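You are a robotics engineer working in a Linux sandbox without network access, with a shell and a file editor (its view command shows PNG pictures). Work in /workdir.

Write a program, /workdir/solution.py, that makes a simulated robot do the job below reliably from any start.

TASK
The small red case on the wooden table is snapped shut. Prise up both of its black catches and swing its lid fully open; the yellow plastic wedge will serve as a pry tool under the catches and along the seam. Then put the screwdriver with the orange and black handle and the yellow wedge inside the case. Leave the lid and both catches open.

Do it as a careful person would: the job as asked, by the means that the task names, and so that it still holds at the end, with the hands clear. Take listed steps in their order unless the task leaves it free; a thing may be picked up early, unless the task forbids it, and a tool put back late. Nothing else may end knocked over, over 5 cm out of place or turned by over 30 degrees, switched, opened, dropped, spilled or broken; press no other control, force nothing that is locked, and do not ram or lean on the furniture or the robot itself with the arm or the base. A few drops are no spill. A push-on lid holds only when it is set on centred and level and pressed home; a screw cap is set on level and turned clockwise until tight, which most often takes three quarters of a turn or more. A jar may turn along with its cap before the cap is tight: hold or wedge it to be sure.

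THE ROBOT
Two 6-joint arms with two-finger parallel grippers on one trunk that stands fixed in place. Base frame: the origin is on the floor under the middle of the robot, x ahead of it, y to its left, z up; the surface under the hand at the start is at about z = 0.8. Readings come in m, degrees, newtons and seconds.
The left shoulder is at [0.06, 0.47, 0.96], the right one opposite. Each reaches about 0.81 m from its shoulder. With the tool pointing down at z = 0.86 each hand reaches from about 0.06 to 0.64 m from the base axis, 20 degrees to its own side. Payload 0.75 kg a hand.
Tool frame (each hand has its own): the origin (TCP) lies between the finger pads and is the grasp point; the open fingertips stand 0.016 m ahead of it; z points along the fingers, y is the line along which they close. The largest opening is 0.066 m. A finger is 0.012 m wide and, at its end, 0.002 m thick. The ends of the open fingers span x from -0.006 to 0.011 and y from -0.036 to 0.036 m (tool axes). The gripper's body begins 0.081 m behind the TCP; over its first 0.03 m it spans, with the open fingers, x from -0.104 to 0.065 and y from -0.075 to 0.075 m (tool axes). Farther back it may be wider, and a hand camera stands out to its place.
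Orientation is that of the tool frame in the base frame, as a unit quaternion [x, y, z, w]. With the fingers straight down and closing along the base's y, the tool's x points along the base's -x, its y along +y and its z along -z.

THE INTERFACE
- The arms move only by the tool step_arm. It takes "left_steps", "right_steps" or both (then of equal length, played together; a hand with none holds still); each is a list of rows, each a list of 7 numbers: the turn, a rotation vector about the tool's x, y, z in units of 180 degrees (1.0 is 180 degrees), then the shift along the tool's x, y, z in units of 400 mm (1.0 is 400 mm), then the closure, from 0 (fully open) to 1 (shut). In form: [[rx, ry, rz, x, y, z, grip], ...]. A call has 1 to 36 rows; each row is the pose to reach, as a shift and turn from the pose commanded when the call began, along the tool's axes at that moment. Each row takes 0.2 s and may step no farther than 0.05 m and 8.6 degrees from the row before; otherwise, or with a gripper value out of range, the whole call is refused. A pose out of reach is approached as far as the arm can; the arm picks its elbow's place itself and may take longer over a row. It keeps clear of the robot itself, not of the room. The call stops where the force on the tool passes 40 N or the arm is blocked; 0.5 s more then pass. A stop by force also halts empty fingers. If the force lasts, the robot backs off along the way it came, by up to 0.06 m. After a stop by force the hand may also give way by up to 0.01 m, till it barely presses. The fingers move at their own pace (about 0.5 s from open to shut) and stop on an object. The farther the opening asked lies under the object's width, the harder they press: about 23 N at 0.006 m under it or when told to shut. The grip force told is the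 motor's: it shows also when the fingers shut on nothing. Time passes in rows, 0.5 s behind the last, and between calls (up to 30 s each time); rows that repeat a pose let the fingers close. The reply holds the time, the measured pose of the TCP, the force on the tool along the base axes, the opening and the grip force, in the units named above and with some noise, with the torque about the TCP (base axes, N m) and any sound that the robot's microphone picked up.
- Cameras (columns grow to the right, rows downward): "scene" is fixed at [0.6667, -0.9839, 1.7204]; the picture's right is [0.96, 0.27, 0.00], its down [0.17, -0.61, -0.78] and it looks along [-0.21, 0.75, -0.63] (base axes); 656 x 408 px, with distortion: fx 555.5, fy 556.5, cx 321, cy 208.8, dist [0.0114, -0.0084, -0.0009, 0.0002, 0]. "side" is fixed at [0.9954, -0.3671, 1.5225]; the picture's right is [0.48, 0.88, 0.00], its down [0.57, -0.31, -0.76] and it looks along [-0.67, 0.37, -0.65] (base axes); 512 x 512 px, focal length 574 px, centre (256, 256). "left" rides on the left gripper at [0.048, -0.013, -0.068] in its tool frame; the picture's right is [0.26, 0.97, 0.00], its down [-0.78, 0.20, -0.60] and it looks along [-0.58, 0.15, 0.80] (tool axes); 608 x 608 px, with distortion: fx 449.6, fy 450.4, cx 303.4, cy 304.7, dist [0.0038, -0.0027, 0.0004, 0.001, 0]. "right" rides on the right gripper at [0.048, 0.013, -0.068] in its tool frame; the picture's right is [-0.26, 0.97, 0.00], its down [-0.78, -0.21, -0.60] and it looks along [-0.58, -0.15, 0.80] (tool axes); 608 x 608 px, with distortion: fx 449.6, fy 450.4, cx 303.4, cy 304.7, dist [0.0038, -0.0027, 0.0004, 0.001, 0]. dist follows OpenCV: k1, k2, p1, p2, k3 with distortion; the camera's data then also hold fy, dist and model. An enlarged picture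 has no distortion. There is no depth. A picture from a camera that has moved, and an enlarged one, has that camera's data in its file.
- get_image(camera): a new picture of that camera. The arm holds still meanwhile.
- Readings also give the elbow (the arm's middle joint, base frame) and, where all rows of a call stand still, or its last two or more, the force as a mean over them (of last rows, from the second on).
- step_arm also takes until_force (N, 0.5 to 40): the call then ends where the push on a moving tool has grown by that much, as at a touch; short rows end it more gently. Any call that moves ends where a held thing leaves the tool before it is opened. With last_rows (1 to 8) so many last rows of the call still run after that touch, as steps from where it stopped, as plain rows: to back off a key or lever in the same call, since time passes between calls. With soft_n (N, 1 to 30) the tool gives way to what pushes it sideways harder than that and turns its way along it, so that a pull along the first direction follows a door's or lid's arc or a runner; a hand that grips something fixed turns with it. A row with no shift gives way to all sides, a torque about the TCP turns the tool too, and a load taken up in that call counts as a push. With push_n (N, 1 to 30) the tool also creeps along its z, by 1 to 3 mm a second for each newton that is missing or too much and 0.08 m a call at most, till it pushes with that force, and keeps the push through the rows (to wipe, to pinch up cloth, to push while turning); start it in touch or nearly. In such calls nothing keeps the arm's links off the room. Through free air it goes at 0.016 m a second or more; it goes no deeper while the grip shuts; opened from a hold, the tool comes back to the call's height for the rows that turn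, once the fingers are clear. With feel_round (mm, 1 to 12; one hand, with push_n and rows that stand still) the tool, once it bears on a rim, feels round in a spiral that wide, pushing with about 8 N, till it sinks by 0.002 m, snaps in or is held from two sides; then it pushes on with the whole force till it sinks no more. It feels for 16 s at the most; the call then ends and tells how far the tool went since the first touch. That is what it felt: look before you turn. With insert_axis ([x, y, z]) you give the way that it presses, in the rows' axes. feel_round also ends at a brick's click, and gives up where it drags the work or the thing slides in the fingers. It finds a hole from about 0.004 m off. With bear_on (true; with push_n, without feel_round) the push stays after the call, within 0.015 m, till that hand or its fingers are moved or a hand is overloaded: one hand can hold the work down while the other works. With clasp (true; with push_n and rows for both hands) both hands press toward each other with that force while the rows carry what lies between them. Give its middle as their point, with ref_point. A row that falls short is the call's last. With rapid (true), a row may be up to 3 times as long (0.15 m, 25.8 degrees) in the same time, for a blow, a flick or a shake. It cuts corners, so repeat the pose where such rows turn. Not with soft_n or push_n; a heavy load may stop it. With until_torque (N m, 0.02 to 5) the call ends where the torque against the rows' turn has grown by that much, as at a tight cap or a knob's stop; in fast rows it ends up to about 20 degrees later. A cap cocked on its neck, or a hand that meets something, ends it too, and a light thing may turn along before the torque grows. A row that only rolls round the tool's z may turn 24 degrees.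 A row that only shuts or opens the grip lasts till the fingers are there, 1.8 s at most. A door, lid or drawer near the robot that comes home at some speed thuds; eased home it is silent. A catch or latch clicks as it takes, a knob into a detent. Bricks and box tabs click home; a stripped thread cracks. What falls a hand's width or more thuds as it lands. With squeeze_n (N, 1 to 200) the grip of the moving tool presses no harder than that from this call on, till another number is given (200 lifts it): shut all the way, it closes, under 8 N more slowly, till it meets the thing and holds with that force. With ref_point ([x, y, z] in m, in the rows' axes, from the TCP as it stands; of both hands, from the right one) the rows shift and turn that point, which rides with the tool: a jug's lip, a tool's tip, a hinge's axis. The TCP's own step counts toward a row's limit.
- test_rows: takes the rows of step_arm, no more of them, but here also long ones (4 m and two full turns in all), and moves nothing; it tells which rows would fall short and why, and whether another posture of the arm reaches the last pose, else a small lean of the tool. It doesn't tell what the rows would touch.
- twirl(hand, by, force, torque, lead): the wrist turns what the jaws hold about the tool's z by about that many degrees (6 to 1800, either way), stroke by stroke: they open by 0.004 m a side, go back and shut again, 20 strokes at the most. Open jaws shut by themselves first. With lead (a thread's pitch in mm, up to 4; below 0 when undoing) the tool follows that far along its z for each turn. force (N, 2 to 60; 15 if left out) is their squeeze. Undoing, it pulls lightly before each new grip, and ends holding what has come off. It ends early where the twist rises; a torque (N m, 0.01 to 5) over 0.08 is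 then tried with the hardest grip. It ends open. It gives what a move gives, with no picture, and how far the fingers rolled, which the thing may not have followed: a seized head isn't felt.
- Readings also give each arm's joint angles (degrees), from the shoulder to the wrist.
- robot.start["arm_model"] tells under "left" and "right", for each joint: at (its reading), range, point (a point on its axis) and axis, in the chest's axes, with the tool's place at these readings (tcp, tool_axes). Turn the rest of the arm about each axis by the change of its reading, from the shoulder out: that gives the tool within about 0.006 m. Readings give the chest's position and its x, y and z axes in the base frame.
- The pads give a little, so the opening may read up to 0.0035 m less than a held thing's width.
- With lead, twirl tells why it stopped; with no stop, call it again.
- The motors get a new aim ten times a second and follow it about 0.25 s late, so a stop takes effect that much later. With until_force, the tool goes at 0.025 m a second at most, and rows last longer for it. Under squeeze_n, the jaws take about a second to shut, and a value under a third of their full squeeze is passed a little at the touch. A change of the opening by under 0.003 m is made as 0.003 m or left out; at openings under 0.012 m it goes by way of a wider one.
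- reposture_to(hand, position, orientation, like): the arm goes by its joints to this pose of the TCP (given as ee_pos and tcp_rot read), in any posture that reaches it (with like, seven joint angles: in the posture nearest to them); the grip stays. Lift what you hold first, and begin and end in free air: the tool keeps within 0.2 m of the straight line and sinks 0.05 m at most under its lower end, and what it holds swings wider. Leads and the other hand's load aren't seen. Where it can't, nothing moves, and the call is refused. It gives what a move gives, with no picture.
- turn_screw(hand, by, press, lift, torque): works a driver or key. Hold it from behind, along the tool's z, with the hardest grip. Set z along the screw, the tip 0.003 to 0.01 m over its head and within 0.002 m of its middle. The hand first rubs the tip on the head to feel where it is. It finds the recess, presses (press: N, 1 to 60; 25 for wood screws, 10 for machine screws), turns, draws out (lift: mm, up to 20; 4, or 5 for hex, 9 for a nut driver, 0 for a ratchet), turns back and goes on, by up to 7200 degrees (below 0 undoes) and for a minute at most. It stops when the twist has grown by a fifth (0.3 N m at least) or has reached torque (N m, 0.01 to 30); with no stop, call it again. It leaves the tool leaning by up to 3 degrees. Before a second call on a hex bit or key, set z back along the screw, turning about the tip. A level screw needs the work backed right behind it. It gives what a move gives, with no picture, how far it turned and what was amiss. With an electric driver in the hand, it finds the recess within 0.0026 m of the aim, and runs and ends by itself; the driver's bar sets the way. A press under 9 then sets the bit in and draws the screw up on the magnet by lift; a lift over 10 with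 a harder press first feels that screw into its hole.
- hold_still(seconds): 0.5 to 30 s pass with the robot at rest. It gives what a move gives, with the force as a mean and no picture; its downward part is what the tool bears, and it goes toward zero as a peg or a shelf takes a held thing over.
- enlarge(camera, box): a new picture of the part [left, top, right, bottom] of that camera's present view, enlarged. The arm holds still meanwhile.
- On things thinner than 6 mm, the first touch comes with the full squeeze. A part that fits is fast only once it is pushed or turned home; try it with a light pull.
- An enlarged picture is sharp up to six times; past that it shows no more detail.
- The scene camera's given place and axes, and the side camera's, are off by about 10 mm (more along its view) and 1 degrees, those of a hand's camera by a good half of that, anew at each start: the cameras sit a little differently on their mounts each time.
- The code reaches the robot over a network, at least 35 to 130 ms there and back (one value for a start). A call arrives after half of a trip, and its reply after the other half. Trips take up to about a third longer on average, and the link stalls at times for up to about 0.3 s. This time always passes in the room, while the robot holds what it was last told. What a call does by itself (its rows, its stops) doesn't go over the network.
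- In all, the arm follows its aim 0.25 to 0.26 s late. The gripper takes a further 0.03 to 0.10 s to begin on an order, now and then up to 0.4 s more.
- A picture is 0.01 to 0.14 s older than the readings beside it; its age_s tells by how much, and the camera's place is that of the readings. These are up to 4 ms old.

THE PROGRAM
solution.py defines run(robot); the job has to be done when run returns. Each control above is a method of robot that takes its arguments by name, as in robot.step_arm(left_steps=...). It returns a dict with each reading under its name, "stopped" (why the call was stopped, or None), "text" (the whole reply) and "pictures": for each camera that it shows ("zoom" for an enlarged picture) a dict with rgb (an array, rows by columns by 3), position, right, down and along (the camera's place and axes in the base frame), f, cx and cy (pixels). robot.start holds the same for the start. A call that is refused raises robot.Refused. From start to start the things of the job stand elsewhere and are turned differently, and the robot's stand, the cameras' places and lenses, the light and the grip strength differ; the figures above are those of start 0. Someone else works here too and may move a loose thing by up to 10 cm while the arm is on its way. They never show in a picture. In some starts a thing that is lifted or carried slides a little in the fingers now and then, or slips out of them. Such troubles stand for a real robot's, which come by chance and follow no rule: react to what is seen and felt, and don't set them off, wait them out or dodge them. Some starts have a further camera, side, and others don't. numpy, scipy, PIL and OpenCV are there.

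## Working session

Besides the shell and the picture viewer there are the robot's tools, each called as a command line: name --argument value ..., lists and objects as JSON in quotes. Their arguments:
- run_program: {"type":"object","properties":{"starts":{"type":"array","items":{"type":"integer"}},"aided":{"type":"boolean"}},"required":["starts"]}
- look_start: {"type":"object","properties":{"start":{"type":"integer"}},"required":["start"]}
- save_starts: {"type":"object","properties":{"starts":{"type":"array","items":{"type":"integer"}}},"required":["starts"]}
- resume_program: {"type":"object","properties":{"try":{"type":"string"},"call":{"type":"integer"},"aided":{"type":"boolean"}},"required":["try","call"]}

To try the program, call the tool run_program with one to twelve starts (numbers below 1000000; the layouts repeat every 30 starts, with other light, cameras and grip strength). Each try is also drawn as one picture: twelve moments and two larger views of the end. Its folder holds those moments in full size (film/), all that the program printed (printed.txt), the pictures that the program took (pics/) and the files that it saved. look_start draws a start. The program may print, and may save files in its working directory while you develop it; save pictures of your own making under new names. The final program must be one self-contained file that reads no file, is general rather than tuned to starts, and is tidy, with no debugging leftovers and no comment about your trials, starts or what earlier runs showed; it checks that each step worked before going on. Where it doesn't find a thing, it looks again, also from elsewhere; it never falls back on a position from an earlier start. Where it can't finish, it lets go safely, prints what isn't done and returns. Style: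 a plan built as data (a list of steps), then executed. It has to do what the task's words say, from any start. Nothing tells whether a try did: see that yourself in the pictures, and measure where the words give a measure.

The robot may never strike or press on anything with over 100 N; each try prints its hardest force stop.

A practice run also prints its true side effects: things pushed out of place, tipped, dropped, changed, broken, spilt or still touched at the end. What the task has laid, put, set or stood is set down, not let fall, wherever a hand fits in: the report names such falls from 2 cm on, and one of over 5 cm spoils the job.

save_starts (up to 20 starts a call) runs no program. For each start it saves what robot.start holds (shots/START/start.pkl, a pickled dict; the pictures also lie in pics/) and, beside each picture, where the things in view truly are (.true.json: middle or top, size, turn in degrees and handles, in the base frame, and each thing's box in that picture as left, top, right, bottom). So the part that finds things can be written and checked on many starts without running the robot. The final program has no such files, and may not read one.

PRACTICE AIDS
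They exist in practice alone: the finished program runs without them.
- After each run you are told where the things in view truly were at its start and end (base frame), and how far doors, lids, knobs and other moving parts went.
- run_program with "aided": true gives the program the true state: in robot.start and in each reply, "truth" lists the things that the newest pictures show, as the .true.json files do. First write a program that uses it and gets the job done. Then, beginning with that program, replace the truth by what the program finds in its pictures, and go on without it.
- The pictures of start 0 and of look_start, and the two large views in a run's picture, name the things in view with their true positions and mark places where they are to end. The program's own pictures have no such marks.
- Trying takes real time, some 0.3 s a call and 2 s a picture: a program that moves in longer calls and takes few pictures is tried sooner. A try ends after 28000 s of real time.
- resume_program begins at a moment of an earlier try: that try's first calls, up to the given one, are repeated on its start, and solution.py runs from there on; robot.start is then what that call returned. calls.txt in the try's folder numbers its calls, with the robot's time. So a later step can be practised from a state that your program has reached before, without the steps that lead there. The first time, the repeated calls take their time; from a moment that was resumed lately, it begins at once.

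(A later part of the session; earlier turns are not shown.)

View /workdir/dev/m0.png

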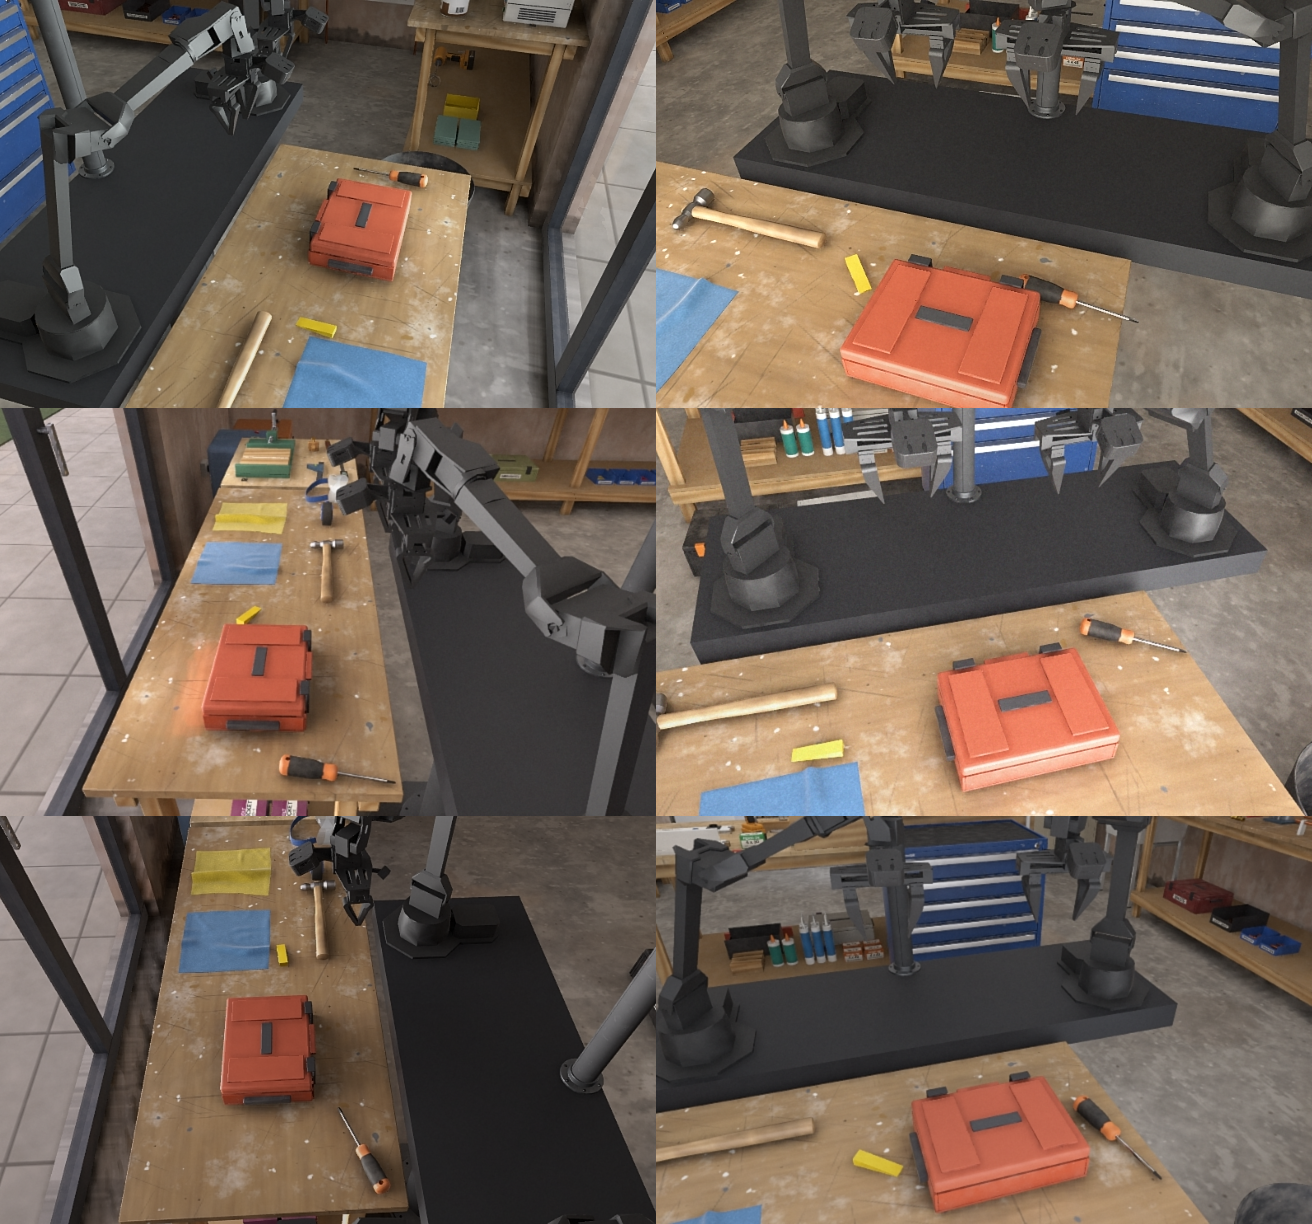

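View /workdir/dev/m6.png

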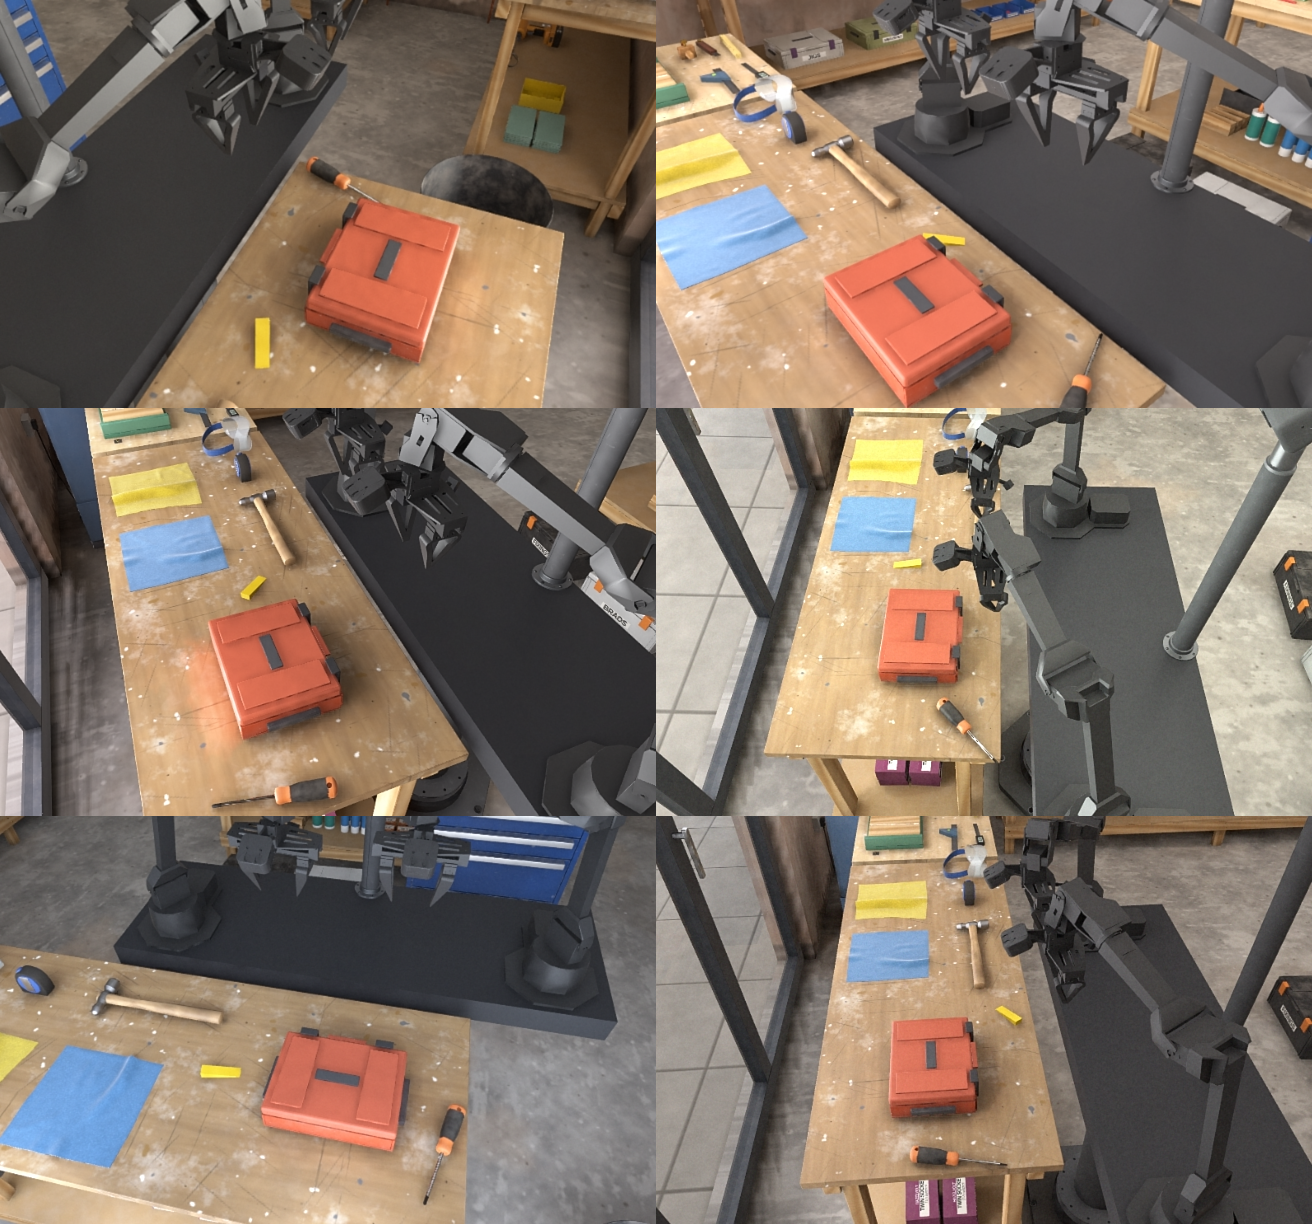

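View /workdir/dev/m12.png

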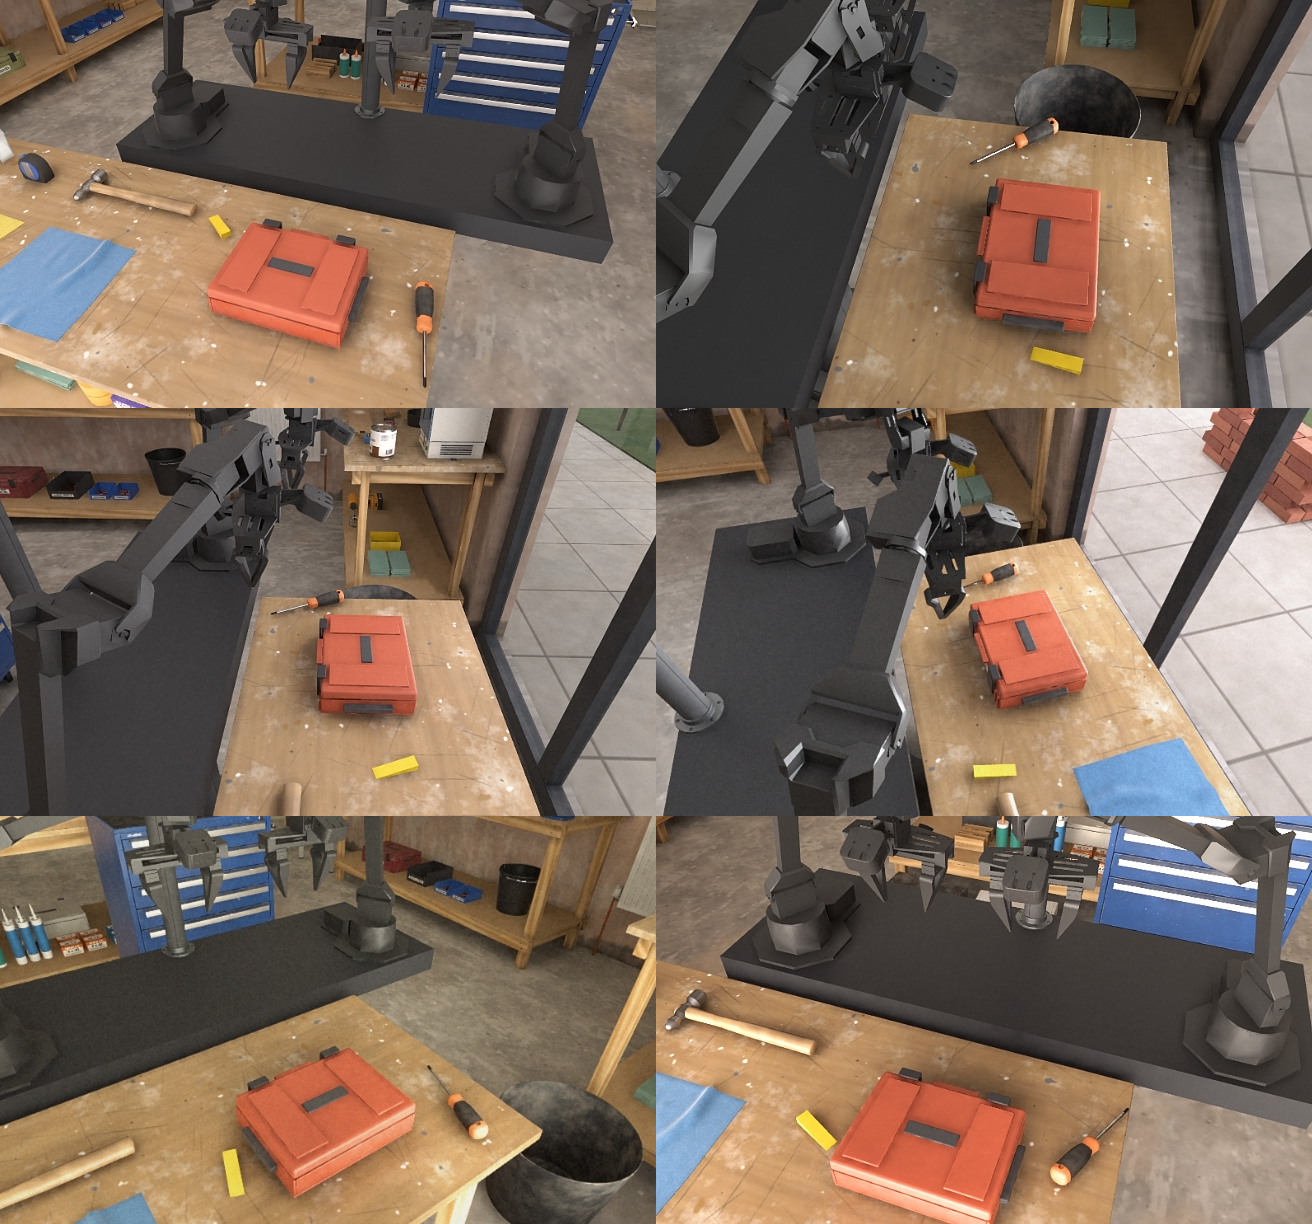

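```bash
cd /workdir; cat > solution.py <<'E'
import numpy as np, pickle, os, sys, time
from scipy.spatial.transform import Rotation as Rot

def pose(r,h):
    T=np.eye(4); T[:3,:3]=Rot.from_quat(r[h+'_tcp_rot']).as_matrix(); T[:3,3]=r[h+'_ee_pos']; return T
def mk(p,pitch=0,yaw=0,roll=0):
    T=np.eye(4)
    T[:3,:3]=Rot.from_euler('z',yaw,degrees=True).as_matrix()@Rot.from_euler('y',-pitch,degrees=True).as_matrix()@np.diag([-1.,1,-1])@Rot.from_euler('z',roll,degrees=True).as_matrix()
    T[:3,3]=p; return T
def run(robot):
    print(os.getcwd(), os.listdir('.'), sys.version, dir(robot))
    cmd={h:pose(robot.start,h) for h in ('left','right')}
    log=[]
    def go(h,T,g=0):
        D=np.linalg.inv(cmd[h])@T
        rv=Rot.from_matrix(D[:3,:3]).as_rotvec(); t=D[:3,3]
        n=int(max(2,np.ceil(np.linalg.norm(t)/0.03),np.ceil(np.degrees(np.linalg.norm(rv))/7)))
        rows=[list(rv*k/n/np.pi)+list(t*k/n/0.4)+[g] for k in range(1,n+1)]
        rows=[[float(v) for v in r] for r in rows+[rows[-1]]*2]
        t0=time.time()
        r=robot.step_arm(**{h+'_steps':rows}); cmd[h]=T
        print('GO',h,T[:3,3],time.time()-t0,list(r.keys()),list(r.get('pictures',{})));print(r['text'])
        E=np.linalg.inv(T)@pose(r,h)
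        print('err',(pose(r,h)[:3,3]-T[:3,3])*1000,np.degrees(Rot.from_matrix(E[:3,:3]).as_rotvec()))
        log.append(r)
        return r
    def pic(c):
        t0=time.time()
        r=robot.get_image(camera=c); log.append(r); print('pic',time.time()-t0, list(r.keys())); return r
    go('left',mk([0.27,0.3,1.14]))
    go('right',mk([0.30,-0.07,0.93],0)); pic('right')
    go('right',mk([0.33,-0.09,0.86],30)); pic('right')
    r=robot.enlarge(camera='right',box=[200,150,500,450]); log.append(r); print(r['text'])
    go('right',mk([0.35,-0.09,0.83],50)); pic('right')
    go('right',mk([0.35,-0.17,0.93],0,40)); pic('right')
    go('right',mk([0.41,-0.22,0.85],20,70)); pic('right')
    go('right',mk([0.41,-0.22,0.95],0,70))
    go('right',mk([0.44,-0.09,0.93],-30,0)); pic('right')
    go('right',mk([0.42,-0.30,0.93],0,0))
    go('right',mk([0.46,-0.25,0.86],0,-80)); pic('right')
    pickle.dump(log,open('log.pkl','wb'))
E
```

```text
(no output)
```

run_program --starts '[0]' --aided true

```text
start 0: the program ran to its end; ended at 25 s after 18 calls; force stops 0; side effects: none; picture: runs/002_start0/film.png
truly, at the start (base frame, m): bit case left catch middle [0.413, 0.058, 0.852], turned to -0.0 degrees (shut 0.0, open 80.0); bit case right catch middle [0.413, -0.097, 0.852], turned to -0.0 degrees (shut 0.0, open 80.0); bit case lid middle [0.513, -0.02, 0.856], turned to -0.0 degrees (shut 0.0, open 105.0); cross screwdriver middle [0.535, 0.223, 0.815], turned 175.0 degrees; tile wedge middle [0.48, -0.31, 0.807], turned -7.0 degrees; bit case middle [0.513, -0.02, 0.821], turned -90.0 degrees
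truly, at the end (base frame, m): bit case left catch middle [0.413, 0.058, 0.852], turned to -0.0 degrees (shut 0.0, open 80.0); bit case right catch middle [0.413, -0.097, 0.852], turned to -0.0 degrees (shut 0.0, open 80.0); bit case lid middle [0.513, -0.02, 0.856], turned to -0.0 degrees (shut 0.0, open 105.0); cross screwdriver middle [0.535, 0.223, 0.815], turned 175.0 degrees; tile wedge middle [0.48, -0.31, 0.807], turned -7.0 degrees; driver bit middle [0.511, -0.051, 0.808], turned -130.0 degrees; cotton rag middle [0.59, -0.449, 0.801], its own corners [[0.473, -0.334, 0.801], [0.471, -0.567, 0.801], [0.709, -0.565, 0.801], [0.707, -0.331, 0.801]], 99% lying open; bit case middle [0.513, -0.02, 0.821], turned -90.0 degrees; driver bit middle [0.538, -0.002, 0.808], turned 121.0 degrees; hammer middle [0.373, -0.47, 0.816], turned -90.0 degrees
truly, parts that move: bit case left catch turns from 0 (shut) to 80 (open) degrees: -0 at the start, -0 to -0 on the way, -0 at the end; bit case right catch turns from 0 (shut) to 80 (open) degrees: -0 at the start, -0 to -0 on the way, -0 at the end; bit case lid turns from 0 (shut) to 105 (open) degrees: -0 at the start, -0 to -0 on the way, -0 at the end
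ints allow a turn about the tool's z of", 'chest position', 'chest axes', 'truth', 'pictures'] []
time: 21.7
left_ee_pos: [0.2699, 0.2987, 1.1381]
left_tcp_rot: [-0.001, 1.0, 0.002, -0.004]
left_wrist_force: [4.2, -3.4, 2.5]
left_mean force: [3.92, -3.86, 2.46]
left_moment: [0.1, 0.09, 0.05]
left_opening: 0.0661
left_gripper_force: 0.1
left_joint angles: [39.1, -14.7, 0.0, 90.7, 0.2, 104.5, 39.2]
left_elbow: [0.046, 0.482, 1.265]
right_ee_pos: [0.4576, -0.3194, 0.9126]
right_tcp_rot: [-0.107, 0.993, 0.034, 0.03]
right_wrist_force: [16.2, 5.8, -0.1]
right_mean force: [15.53, 6.02, -0.73]
right_moment: [-0.08, 0.44, -0.06]
right_opening: 0.0661
right_gripper_force: 0.0
right_joint angles: [19.4, 15.2, 0.0, 98.8, 3.4, 61.9, 5.5]
right_elbow: [0.189, -0.425, 1.234]
right joints allow a turn about the tool's z of: [170.0, -180.0]
chest position: [-0.0001, 0.0001, 0.9599]
chest axes: [[1.0, 0.0, 0.0], [0.0, 1.0, 0.0], [0.0, 0.0, 1.0]]
err [ 37.6 -19.4 -17.4] [ -3.90581129  -3.44630408 -12.29181788]
GO right [ 0.46 -0.25  0.86] 4.635655164718628 ['stopped', 'text', 'time', 'left_ee_pos', 'left_tcp_rot', 'left_wrist_force', 'left_mean force', 'left_moment', 'left_opening', 'left_gripper_force', 'left_joint angles', 'left_elbow', 'right_ee_pos', 'right_tcp_rot', 'right_wrist_force', 'right_mean force', 'right_moment', 'right_opening', 'right_gripper_force', 'right_joint angles', 'right_elbow', "right joints allow a turn about the tool's z of", 'chest position', 'chest axes', 'truth', 'pictures'] []
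time: 25.1
left_ee_pos: [0.2699, 0.2988, 1.1382]
left_tcp_rot: [-0.001, 1.0, 0.001, -0.003]
left_wrist_force: [3.9, -2.8, 1.8]
left_mean force: [3.6, -3.57, 2.02]
left_moment: [0.06, 0.09, -0.01]
left_opening: 0.0661
left_gripper_force: 0.1
left_joint angles: [39.1, -14.7, 0.0, 90.7, 0.2, 104.5, 39.2]
left_elbow: [0.0451, 0.482, 1.265]
right_ee_pos: [0.49, -0.2623, 0.8578]
right_tcp_rot: [0.557, 0.829, 0.051, 0.008]
right_wrist_force: [-13.9, -7.5, 1.1]
right_mean force: [-13.52, -6.61, 1.74]
right_moment: [-0.27, 0.41, 0.1]
right_opening: 0.0661
right_gripper_force: 0.0
right_joint angles: [24.8, 28.0, 0.0, 89.9, 2.7, 56.7, 91.1]
right_elbow: [0.236, -0.3888, 1.1969]
right joints allow a turn about the tool's z of: [80.0, -260.0]
chest position: [-0.0001, 0.0001, 0.9599]
chest axes: [[1.0, 0.0, 0.0], [0.0, 1.0, 0.0], [0.0, 0.0, 1.0]]
err [ 30.  -12.3  -2.2] [ -5.0776074    3.06120468 -12.19530932]
pic 0.8352916240692139 ['stopped', 'text', 'taken', 'truth', 'pictures']
```

```bash
cd /workdir; ls runs/002_start0 runs/002_start0/*/; cat runs/002_start0/calls.txt | cut -c1-250; head -3 runs/002_start0/printed.txt | cut -c1-900; grep -E "^err|^GO|^right_ee|^right_joint|stop|short|^[A-Z][a-z]" runs/002_start0/printed.txt | cut -c1-120; ls
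```

```text
runs/002_start0:
calls.txt
film
film.png
log.pkl
pics
printed.txt
solution.py

runs/002_start0/film/:
00_0s.png
01_0s.png
02_5s.png
03_5s.png
04_12s.png
05_12s.png
06_19s.png
07_19s.png
08_25s.png
09_25s.png
10_25s.png
11_25s.png

runs/002_start0/pics/:
000_left.json
000_left.png
000_right.json
000_right.png
000_scene.json
000_scene.png
000_side.json
000_side.png
003_right.json
003_right.png
006_right.json
006_right.png
007_zoom.json
007_zoom.png
009_right.json
009_right.png
012_right.json
012_right.png
014_right.json
014_right.png
018_right.json
018_right.png
022_right.json
022_right.png
1 2.4 s step_arm
2 5.0 s step_arm
3 5.0 s get_image
4 7.0 s step_arm
5 7.1 s get_image
6 7.2 s enlarge
7 8.8 s step_arm
8 8.8 s get_image
9 11.8 s step_arm
10 11.9 s get_image
11 14.1 s step_arm
12 14.1 s get_image
13 15.9 s step_arm
14 18.8 s step_arm
15 18.9 s get_image
16 21.7 s step_arm
17 25.1 s step_arm
18 25.1 s get_image
/workdir/runs/002_start0 ['.link', 'solution.py', 'printed.txt', 'pics'] 3.13.15 (main, Aug  5 2026, 12:25:43) [GCC 15.3.0] ['Refused', '__class__', '__delattr__', '__dict__', '__dir__', '__doc__', '__eq__', '__firstlineno__', '__format__', '__ge__', '__getattr__', '__getattribute__', '__getstate__', '__gt__', '__hash__', '__init__', '__init_subclass__', '__le__', '__lt__', '__module__', '__ne__', '__new__', '__reduce__', '__reduce_ex__', '__repr__', '__setattr__', '__sizeof__', '__static_attributes__', '__str__', '__subclasshook__', '__weakref__', '_answer', '_n', 'start']
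GO left [0.27 0.3  1.14] 3.8274765014648438 ['stopped', 'text', 'time', 'left_ee_pos', 'left_tcp_rot', 'left_wrist_force', 'left_mean force', 'left_moment', 'left_opening', 'left_gripper_force', 'left_joint angles', 'left_elbow', 'right_ee_pos', 'right_tcp_rot', 'right_wrist_force', 'right_mean force', 'right_moment', 'right_opening', 'right_gripper_force', 'right_joint angles', 'right_elbow', "left joints allow a turn about the tool's z of", 'chest position', 'chest axes', 'truth', 'pictures'] []
time: 2.4
GO left [0.27 0.3  1.14] 3.8274765014648438 ['stopped', 'text', 'time', 'left_ee_pos', 'left_tcp_rot', 'left_wrist_force
right_ee_pos: [0.2638, -0.1208, 1.1409]
right_joint angles: [59.7, 12.8, 0.0, 57.5, 0.1, 110.4, 59.7]
err [ 0.4 -2.6 -1.8] [-0.34377078  0.5729513   0.        ]
GO right [ 0.3  -0.07  0.93] 3.932318925857544 ['stopped', 'text', 'time', 'left_ee_pos', 'left_tcp_rot', 'left_wrist_fo
right_ee_pos: [0.2992, -0.0678, 0.9375]
right_joint angles: [59.2, 23.7, 0.0, 80.5, 0.1, 75.3, 59.2]
err [-0.8  2.2  7.5] [-0.45836226 -0.3437717   0.11459057]
pic 0.7567553520202637 ['stopped', 'text', 'taken', 'truth', 'pictures']
GO right [ 0.33 -0.09  0.86] 2.7929744720458984 ['stopped', 'text', 'time', 'left_ee_pos', 'left_tcp_rot', 'left_wrist_f
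right_ee_pos: [0.3329, -0.0888, 0.8618]
right_joint angles: [65.6, 23.8, 0.0, 102.0, -37.9, 47.7, 90.4]
err [2.9 1.2 1.8] [0.08898764 0.09287021 0.33210638]
pic 0.7353420257568359 ['stopped', 'text', 'taken', 'truth', 'pictures']
GO right [ 0.35 -0.09  0.83] 2.55165958404541 ['stopped', 'text', 'time', 'left_ee_pos', 'left_tcp_rot', 'left_wrist_for
right_ee_pos: [0.3528, -0.0878, 0.8358]
right_joint angles: [69.8, 30.8, 0.0, 107.2, -72.2, 48.7, 124.8]
err [2.8 2.2 5.8] [-0.48465464  0.09769434  0.85794008]
pic 0.7004337310791016 ['stopped', 'text', 'taken', 'truth', 'pictures']
GO right [ 0.35 -0.17  0.93] 4.644838333129883 ['stopped', 'text', 'time', 'left_ee_pos', 'left_tcp_rot', 'left_wrist_fo
right_ee_pos: [0.3489, -0.1697, 0.9294]
right_joint angles: [46.1, 15.1, 0.0, 95.4, 0.1, 69.4, 6.0]
err [-1.1  0.3 -0.6] [-0.06846887 -0.14683197  0.01421203]
pic 0.9008803367614746 ['stopped', 'text', 'taken', 'truth', 'pictures']
GO right [ 0.41 -0.22  0.85] 2.9557976722717285 ['stopped', 'text', 'time', 'left_ee_pos', 'left_tcp_rot', 'left_wrist_f
right_ee_pos: [0.4112, -0.2164, 0.8553]
right_joint angles: [29.7, 16.7, 0.0, 112.2, 22.5, 37.2, -56.8]
err [1.2 3.6 5.3] [-0.13207015 -0.9196925  -0.00846161]
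pic 0.7356600761413574 ['stopped', 'text', 'taken', 'truth', 'pictures']
GO right [ 0.41 -0.22  0.95] 2.5104868412017822 ['stopped', 'text', 'time', 'left_ee_pos', 'left_tcp_rot', 'left_wrist_f
right_ee_pos: [0.4092, -0.2204, 0.9465]
right_joint angles: [35.4, 16.5, 0.0, 89.9, 0.5, 73.8, -34.8]
err [-0.8 -0.4 -3.5] [-0.50686225 -0.07516285 -0.04974623]
GO right [ 0.44 -0.09  0.93] 3.5273215770721436 ['stopped', 'text', 'time', 'left_ee_pos', 'left_tcp_rot', 'left_wrist_f
right_ee_pos: [0.4357, -0.1127, 0.9313]
right_joint angles: [38.5, 62.6, 0.0, 14.4, 15.9, 123.0, 31.8]
right hand out of reach, approached as far as the arm can: row 10 (row 10: joint 5 at its end (1 is at the shoulder); sh
err [ -4.3 -22.7   1.3] [  2.74388748  -5.12113886 -12.45829492]
pic 0.8566126823425293 ['stopped', 'text', 'taken', 'truth', 'pictures']
GO right [ 0.42 -0.3   0.93] 3.9009907245635986 ['stopped', 'text', 'time', 'left_ee_pos', 'left_tcp_rot', 'left_wrist_f
right_ee_pos: [0.4576, -0.3194, 0.9126]
right_joint angles: [19.4, 15.2, 0.0, 98.8, 3.4, 61.9, 5.5]
err [ 37.6 -19.4 -17.4] [ -3.90581129  -3.44630408 -12.29181788]
GO right [ 0.46 -0.25  0.86] 4.635655164718628 ['stopped', 'text', 'time', 'left_ee_pos', 'left_tcp_rot', 'left_wrist_fo
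right_ee_pos: [0.49, -0.2623, 0.8578]
right_joint angles: [24.8, 28.0, 0.0, 89.9, 2.7, 56.7, 91.1]
err [ 30.  -12.3  -2.2] [ -5.0776074    3.06120468 -12.19530932]
pic 0.8352916240692139 ['stopped', 'text', 'taken', 'truth', 'pictures']
dev
pics
runs
shots
solution.py
start0
```

View /workdir/runs/002_start0/film.png

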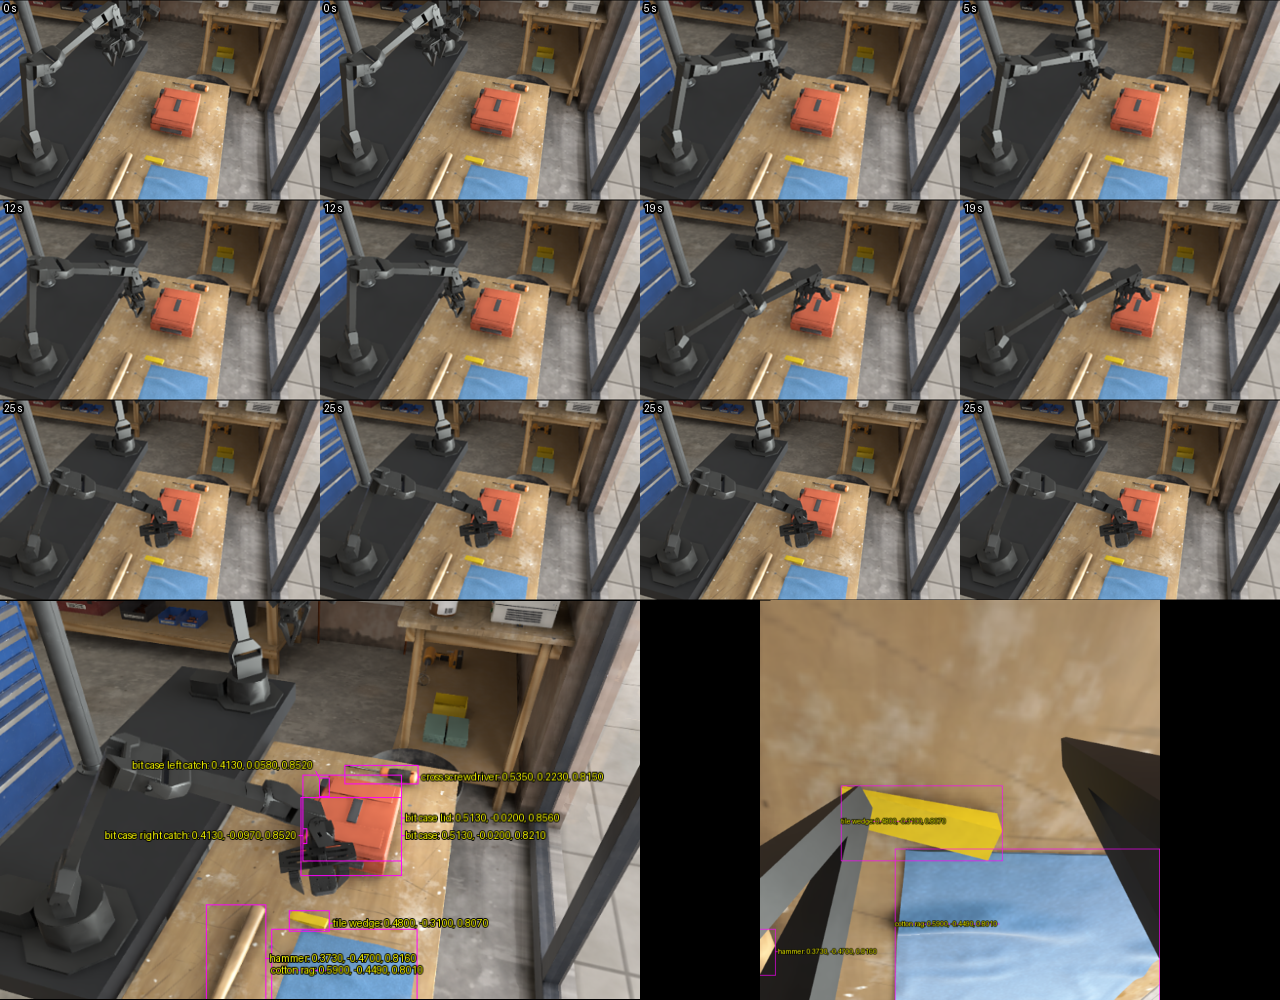

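```bash
cd /workdir; cat > dev/mont.py <<'E'
import sys, cv2, numpy as np
# usage: mont.py out cols size files...
out,cols,size=sys.argv[1],int(sys.argv[2]),int(sys.argv[3])
ims=[]
for f in sys.argv[4:]:
    im=cv2.imread(f); h,w=im.shape[:2]; s=size/max(h,w); im=cv2.resize(im,(int(w*s),int(h*s)),interpolation=cv2.INTER_AREA if s<1 else cv2.INTER_CUBIC)
    cv2.putText(im,f.split('/')[-1][:-4],(4,14),0,0.5,(0,255,0),1)
    ims.append(im)
H=max(i.shape[0] for i in ims); W=max(i.shape[1] for i in ims)
ims=[cv2.copyMakeBorder(i,0,H-i.shape[0],0,W-i.shape[1],0) for i in ims]
while len(ims)%cols: ims.append(np.zeros_like(ims[0]))
cv2.imwrite(out,np.vstack([np.hstack(ims[i:i+cols]) for i in range(0,len(ims),cols)]))
E
P=runs/002_start0/pics; python3 dev/mont.py dev/a.png 3 608 $P/003_right.png $P/006_right.png $P/009_right.png $P/012_right.png $P/014_right.png $P/018_right.png; grep "out of reach" runs/002_start0/printed.txt | head -2| cut -c1-600; cat $P/007_zoom.json; python3 -c "
import cv2; print(cv2.imread('$P/007_zoom.png').shape)"
```

```text
GO right [ 0.44 -0.09  0.93] 3.5273215770721436 ['stopped', 'text', 'time', 'left_ee_pos', 'left_tcp_rot', 'left_wrist_force', 'left_moment', 'left_opening', 'left_gripper_force', 'left_joint angles', 'left_elbow', 'right_ee_pos', 'right_tcp_rot', 'right_wrist_force', 'right_moment', 'right_opening', 'right_gripper_force', 'right_joint angles', 'right_elbow', 'right hand out of reach, approached as far as the arm can', "right joints allow a turn about the tool's z of", 'chest position', 'chest axes', 'truth', 'pictures'] []
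right hand out of reach, approached as far as the arm can: row 10 (row 10: joint 5 at its end (1 is at the shoulder); short by 0.014 m and 7.0 degrees)
{"position": [0.2578, -0.0769, 0.8969], "right": [0.2269, 0.9652, 0.13], "down": [0.3728, -0.2094, 0.904], "along": [0.8997, -0.1567, -0.4073], "f": 911.9, "cx": 209.9, "cy": 313.6, "age_s": 0.028}(608, 608, 3)
```

View /workdir/dev/a.png

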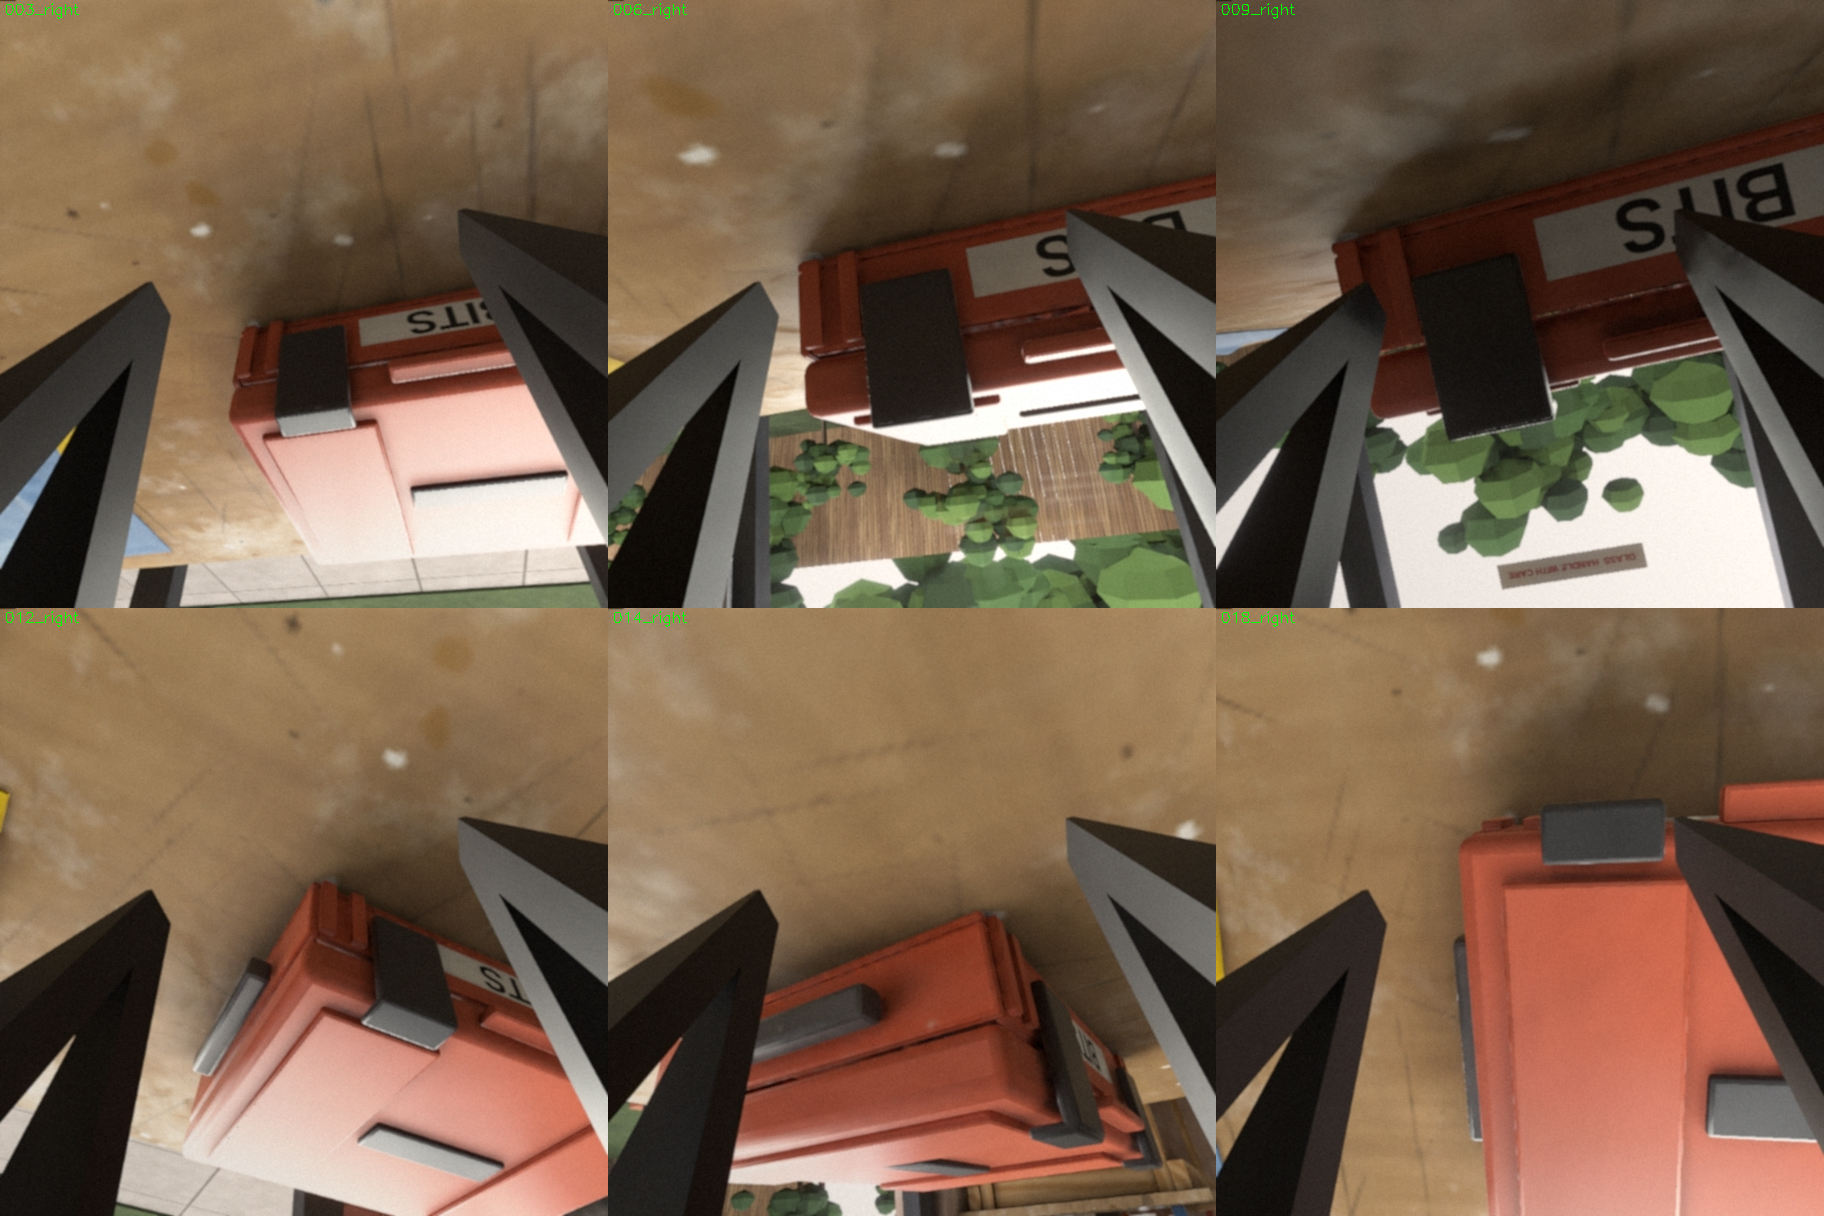

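```bash
cd /workdir; cat > dev/lib0.py <<'E'
import numpy as np, pickle, time
from scipy.spatial.transform import Rotation as Rot
np.set_printoptions(precision=3,suppress=True,linewidth=160)
def rz(a): return Rot.from_euler('z',a,degrees=True).as_matrix()
def ry(a): return Rot.from_euler('y',a,degrees=True).as_matrix()
def rx(a): return Rot.from_euler('x',a,degrees=True).as_matrix()
def TT(R,p):
    T=np.eye(4); T[:3,:3]=R; T[:3,3]=p; return T
def pose(r,h): return TT(Rot.from_quat(r[h+'_tcp_rot']).as_matrix(),r[h+'_ee_pos'])
DOWN=np.diag([-1.,1,-1])
def mk(p,pitch=0,yaw=0,roll=0): return TT(rz(yaw)@ry(-pitch)@DOWN@rz(roll),p)
inv=np.linalg.inv
class Kin:
    def __init__(s,start,h):
        m=start['arm_model'][h]; k=[0,1,3,4,5,6]
        s.at=np.array(m['at'])[k]; s.rng=np.array(m['range'])[k]; s.pt=np.array(m['point'])[k]+start['chest position']
        s.ax=np.array(m['axis'])[k]; s.ax/=np.linalg.norm(s.ax,axis=1)[:,None]
        s.T0=TT(Rot.from_matrix(np.array(m['tool_axes']).T).as_matrix(),np.array(m['tcp'])+start['chest position'])
    def fk(s,q,jac=False):
        T=np.eye(4); A=[];P=[]
        Rs=Rot.from_rotvec(s.ax*np.radians(q-s.at)[:,None]).as_matrix()
        for i in range(6):
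            A.append(T[:3,:3]@s.ax[i]); P.append(T[:3,:3]@s.pt[i]+T[:3,3])
            T=T@TT(Rs[i],s.pt[i]-Rs[i]@s.pt[i])
        T=T@s.T0
        if not jac: return T
        A=np.array(A);P=np.array(P)
        return T,np.vstack([np.cross(A,T[:3,3]-P).T,A.T])
    def ik(s,Td,q,n=40):
        q=np.array(q,float)
        for i in range(n):
            T,J=s.fk(q,True)
            e=np.r_[Td[:3,3]-T[:3,3],0.2*Rot.from_matrix(Td[:3,:3]@T[:3,:3].T).as_rotvec()]
            if np.linalg.norm(e)<2e-4: break
            J[3:]*=0.2
            d=np.degrees(J.T@np.linalg.solve(J@J.T+1e-4*np.eye(6),e))
            d*=min(1,20/np.abs(d).max())
            q=np.clip(q+d,s.rng[:,0],s.rng[:,1])
        return q,np.linalg.norm(e)
def joints(r,h): return np.array(r[h+'_joint angles'])[[0,1,3,4,5,6]]
class Bot:
    def __init__(s,robot):
        s.robot=robot; s.r=robot.start; s.cmd={h:pose(s.r,h) for h in('left','right')}; s.g={'left':0,'right':0}; s.log=[]
        s.kin={h:Kin(robot.start,h) for h in s.cmd} if 'arm_model' in robot.start else None
        s.truth={}; s.upd(s.r)
    def upd(s,r):
        for t in r.get('truth',[]) if isinstance(r.get('truth',[]),list) else r['truth']['things']: s.truth[t['name']]=t
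    def go(s,h,T,g=None,step=0.03,hold=2,quiet=False,**kw):
        if g is not None: s.g[h]=g
        D=inv(s.cmd[h])@T
        rv=Rot.from_matrix(D[:3,:3]).as_rotvec(); t=D[:3,3]
        n=int(max(1,np.ceil(np.linalg.norm(t)/step),np.ceil(np.degrees(np.linalg.norm(rv))/7)))
        rows=[list(rv*k/n/np.pi)+list(t*k/n/0.4)+[s.g[h]] for k in range(1,n+1)]
        rows=[[float(v) for v in r] for r in rows+[rows[-1]]*hold]
        r=s.robot.step_arm(**{h+'_steps':rows},**kw); s.cmd[h]=T.copy(); s.r=r; s.upd(r)
        M=pose(r,h); extra={k:v for k,v in r.items() if not any(w in k for w in('ee_pos','tcp_rot','wrist_force','mean force','moment','opening','gripper_force','joint angles','elbow','chest','truth','pictures','text','time','allow')) and v is not None}
        if not quiet or extra: print(h,T[:3,3],'err',np.round((M[:3,3]-T[:3,3])*1000,1),np.round(np.degrees(Rot.from_matrix(M[:3,:3]@T[:3,:3].T).as_rotvec()),1),'F',r.get(h+'_mean force',r[h+'_wrist_force']),'op',r[h+'_opening'],extra or '')
        if r['stopped'] or any('reach' in k for k in r): s.cmd[h]=M
        return r
    def pic(s,c,box=None):
        r=s.robot.get_image(camera=c) if box is None else s.robot.enlarge(camera=c,box=[int(v) for v in box])
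        s.upd(r); p=dict(list(r['pictures'].values())[0]); p['cam']=c; p['read']={k:v for k,v in s.r.items() if k not in('pictures','text')}; p['truth']=r.get('truth'); s.log.append(p); return p
    def save(s): pickle.dump(s.log,open('log.pkl','wb'))
def proj(p,X):
    d=np.asarray(X)-p['position']; z=d@p['along']
    return np.stack([p['cx']+p['f']*(d@p['right'])/z,p['cy']+p.get('fy',p['f'])*(d@p['down'])/z],-1)
E
cat > solution.py <<'E'
import sys; sys.path.insert(0,'/workdir/dev')
from lib0 import *
def run(robot):
    b=Bot(robot)
    c=np.array(b.truth['bit case']['centre'])
    for cam in ('scene','side'):
        if cam not in robot.start['pictures']: continue
        p=robot.start['pictures'][cam]
        P=proj(p,c+np.array([[x,y,z] for x in(-.11,.11) for y in(-.145,.145) for z in(-.02,.055)]))
        b.pic(cam,[*(P.min(0)-5),*(P.max(0)+5)])
        if cam=='scene':
            for n in('bit case right catch','bit case left catch','tile wedge'):
                u=proj(p,b.truth[n]['centre']); w=42
                b.pic(cam,[u[0]-w*1.3,u[1]-w*.8,u[0]+w*1.3,u[1]+w*.8])
    b.save()
E
```

```text
(no output)
```

run_program --starts '[6,13,15]' --aided true

```text
start 6: the program ran to its end; ended at 0 s after 5 calls; force stops 0; side effects: none; picture: runs/003_start6/film.png
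truly, at the start (base frame, m): bit case left catch middle [0.37, 0.086, 0.852], turned to -0.0 degrees (shut 0.0, open 80.0); bit case right catch middle [0.37, -0.069, 0.852], turned to -0.0 degrees (shut 0.0, open 80.0); bit case lid middle [0.47, 0.008, 0.856], turned to -0.0 degrees (shut 0.0, open 105.0); cross screwdriver middle [0.327, 0.207, 0.815], turned -16.0 degrees; tile wedge middle [0.327, -0.179, 0.807], turned 116.0 degrees; bit case middle [0.47, 0.008, 0.821], turned -90.0 degrees
truly, at the end (base frame, m): bit case left catch middle [0.37, 0.086, 0.852], turned to -0.0 degrees (shut 0.0, open 80.0); bit case right catch middle [0.37, -0.069, 0.852], turned to -0.0 degrees (shut 0.0, open 80.0); bit case lid middle [0.47, 0.008, 0.856], turned to -0.0 degrees (shut 0.0, open 105.0); cross screwdriver middle [0.327, 0.207, 0.815], turned -16.0 degrees; tile wedge middle [0.327, -0.179, 0.807], turned 116.0 degrees; bit case middle [0.47, 0.008, 0.821], turned -90.0 degrees
truly, parts that move: bit case left catch turns from 0 (shut) to 80 (open) degrees: -0 at the start, -0 to -0 on the way, -0 at the end; bit case right catch turns from 0 (shut) to 80 (open) degrees: -0 at the start, -0 to -0 on the way, -0 at the end; bit case lid turns from 0 (shut) to 105 (open) degrees: -0 at the start, -0 to -0 on the way, -0 at the end

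start 13: the program ran to its end; ended at 0 s after 5 calls; force stops 0; side effects: none; picture: runs/003_start13/film.png
truly, at the start (base frame, m): bit case left catch middle [0.411, 0.058, 0.852], turned to -0.0 degrees (shut 0.0, open 80.0); bit case right catch middle [0.411, -0.097, 0.852], turned to -0.0 degrees (shut 0.0, open 80.0); bit case lid middle [0.511, -0.02, 0.856], turned to -0.0 degrees (shut 0.0, open 105.0); cross screwdriver middle [0.436, 0.237, 0.815], turned -142.0 degrees; tile wedge middle [0.555, -0.199, 0.807], turned -9.0 degrees; bit case middle [0.511, -0.02, 0.821], turned -90.0 degrees
truly, at the end (base frame, m): bit case left catch middle [0.411, 0.058, 0.852], turned to -0.0 degrees (shut 0.0, open 80.0); bit case right catch middle [0.411, -0.097, 0.852], turned to -0.0 degrees (shut 0.0, open 80.0); bit case lid middle [0.511, -0.02, 0.856], turned to -0.0 degrees (shut 0.0, open 105.0); cross screwdriver middle [0.436, 0.237, 0.815], turned -142.0 degrees; tile wedge middle [0.555, -0.199, 0.807], turned -9.0 degrees; bit case middle [0.511, -0.02, 0.821], turned -90.0 degrees
truly, parts that move: bit case left catch turns from 0 (shut) to 80 (open) degrees: -0 at the start, -0 to -0 on the way, -0 at the end; bit case right catch turns from 0 (shut) to 80 (open) degrees: -0 at the start, -0 to -0 on the way, -0 at the end; bit case lid turns from 0 (shut) to 105 (open) degrees: -0 at the start, -0 to -0 on the way, -0 at the end

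start 15: the program ran to its end; ended at 0 s after 5 calls; force stops 0; side effects: none; picture: runs/003_start15/film.png
truly, at the start (base frame, m): bit case left catch middle [0.37, 0.073, 0.852], turned to -0.0 degrees (shut 0.0, open 80.0); bit case right catch middle [0.37, -0.082, 0.852], turned to -0.0 degrees (shut 0.0, open 80.0); bit case lid middle [0.47, -0.005, 0.856], turned to -0.0 degrees (shut 0.0, open 105.0); cross screwdriver middle [0.44, 0.236, 0.815], turned -169.0 degrees; tile wedge middle [0.329, -0.252, 0.807], turned 170.0 degrees; bit case middle [0.47, -0.005, 0.821], turned -90.0 degrees
truly, at the end (base frame, m): bit case left catch middle [0.37, 0.073, 0.852], turned to -0.0 degrees (shut 0.0, open 80.0); bit case right catch middle [0.37, -0.082, 0.852], turned to -0.0 degrees (shut 0.0, open 80.0); bit case lid middle [0.47, -0.005, 0.856], turned to -0.0 degrees (shut 0.0, open 105.0); cross screwdriver middle [0.44, 0.236, 0.815], turned -169.0 degrees; tile wedge middle [0.329, -0.252, 0.807], turned 170.0 degrees; bit case middle [0.47, -0.005, 0.821], turned -90.0 degrees
truly, parts that move: bit case left catch turns from 0 (shut) to 80 (open) degrees: -0 at the start, -0 to -0 on the way, -0 at the end; bit case right catch turns from 0 (shut) to 80 (open) degrees: -0 at the start, -0 to -0 on the way, -0 at the end; bit case lid turns from 0 (shut) to 105 (open) degrees: -0 at the start, -0 to -0 on the way, -0 at the end
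```

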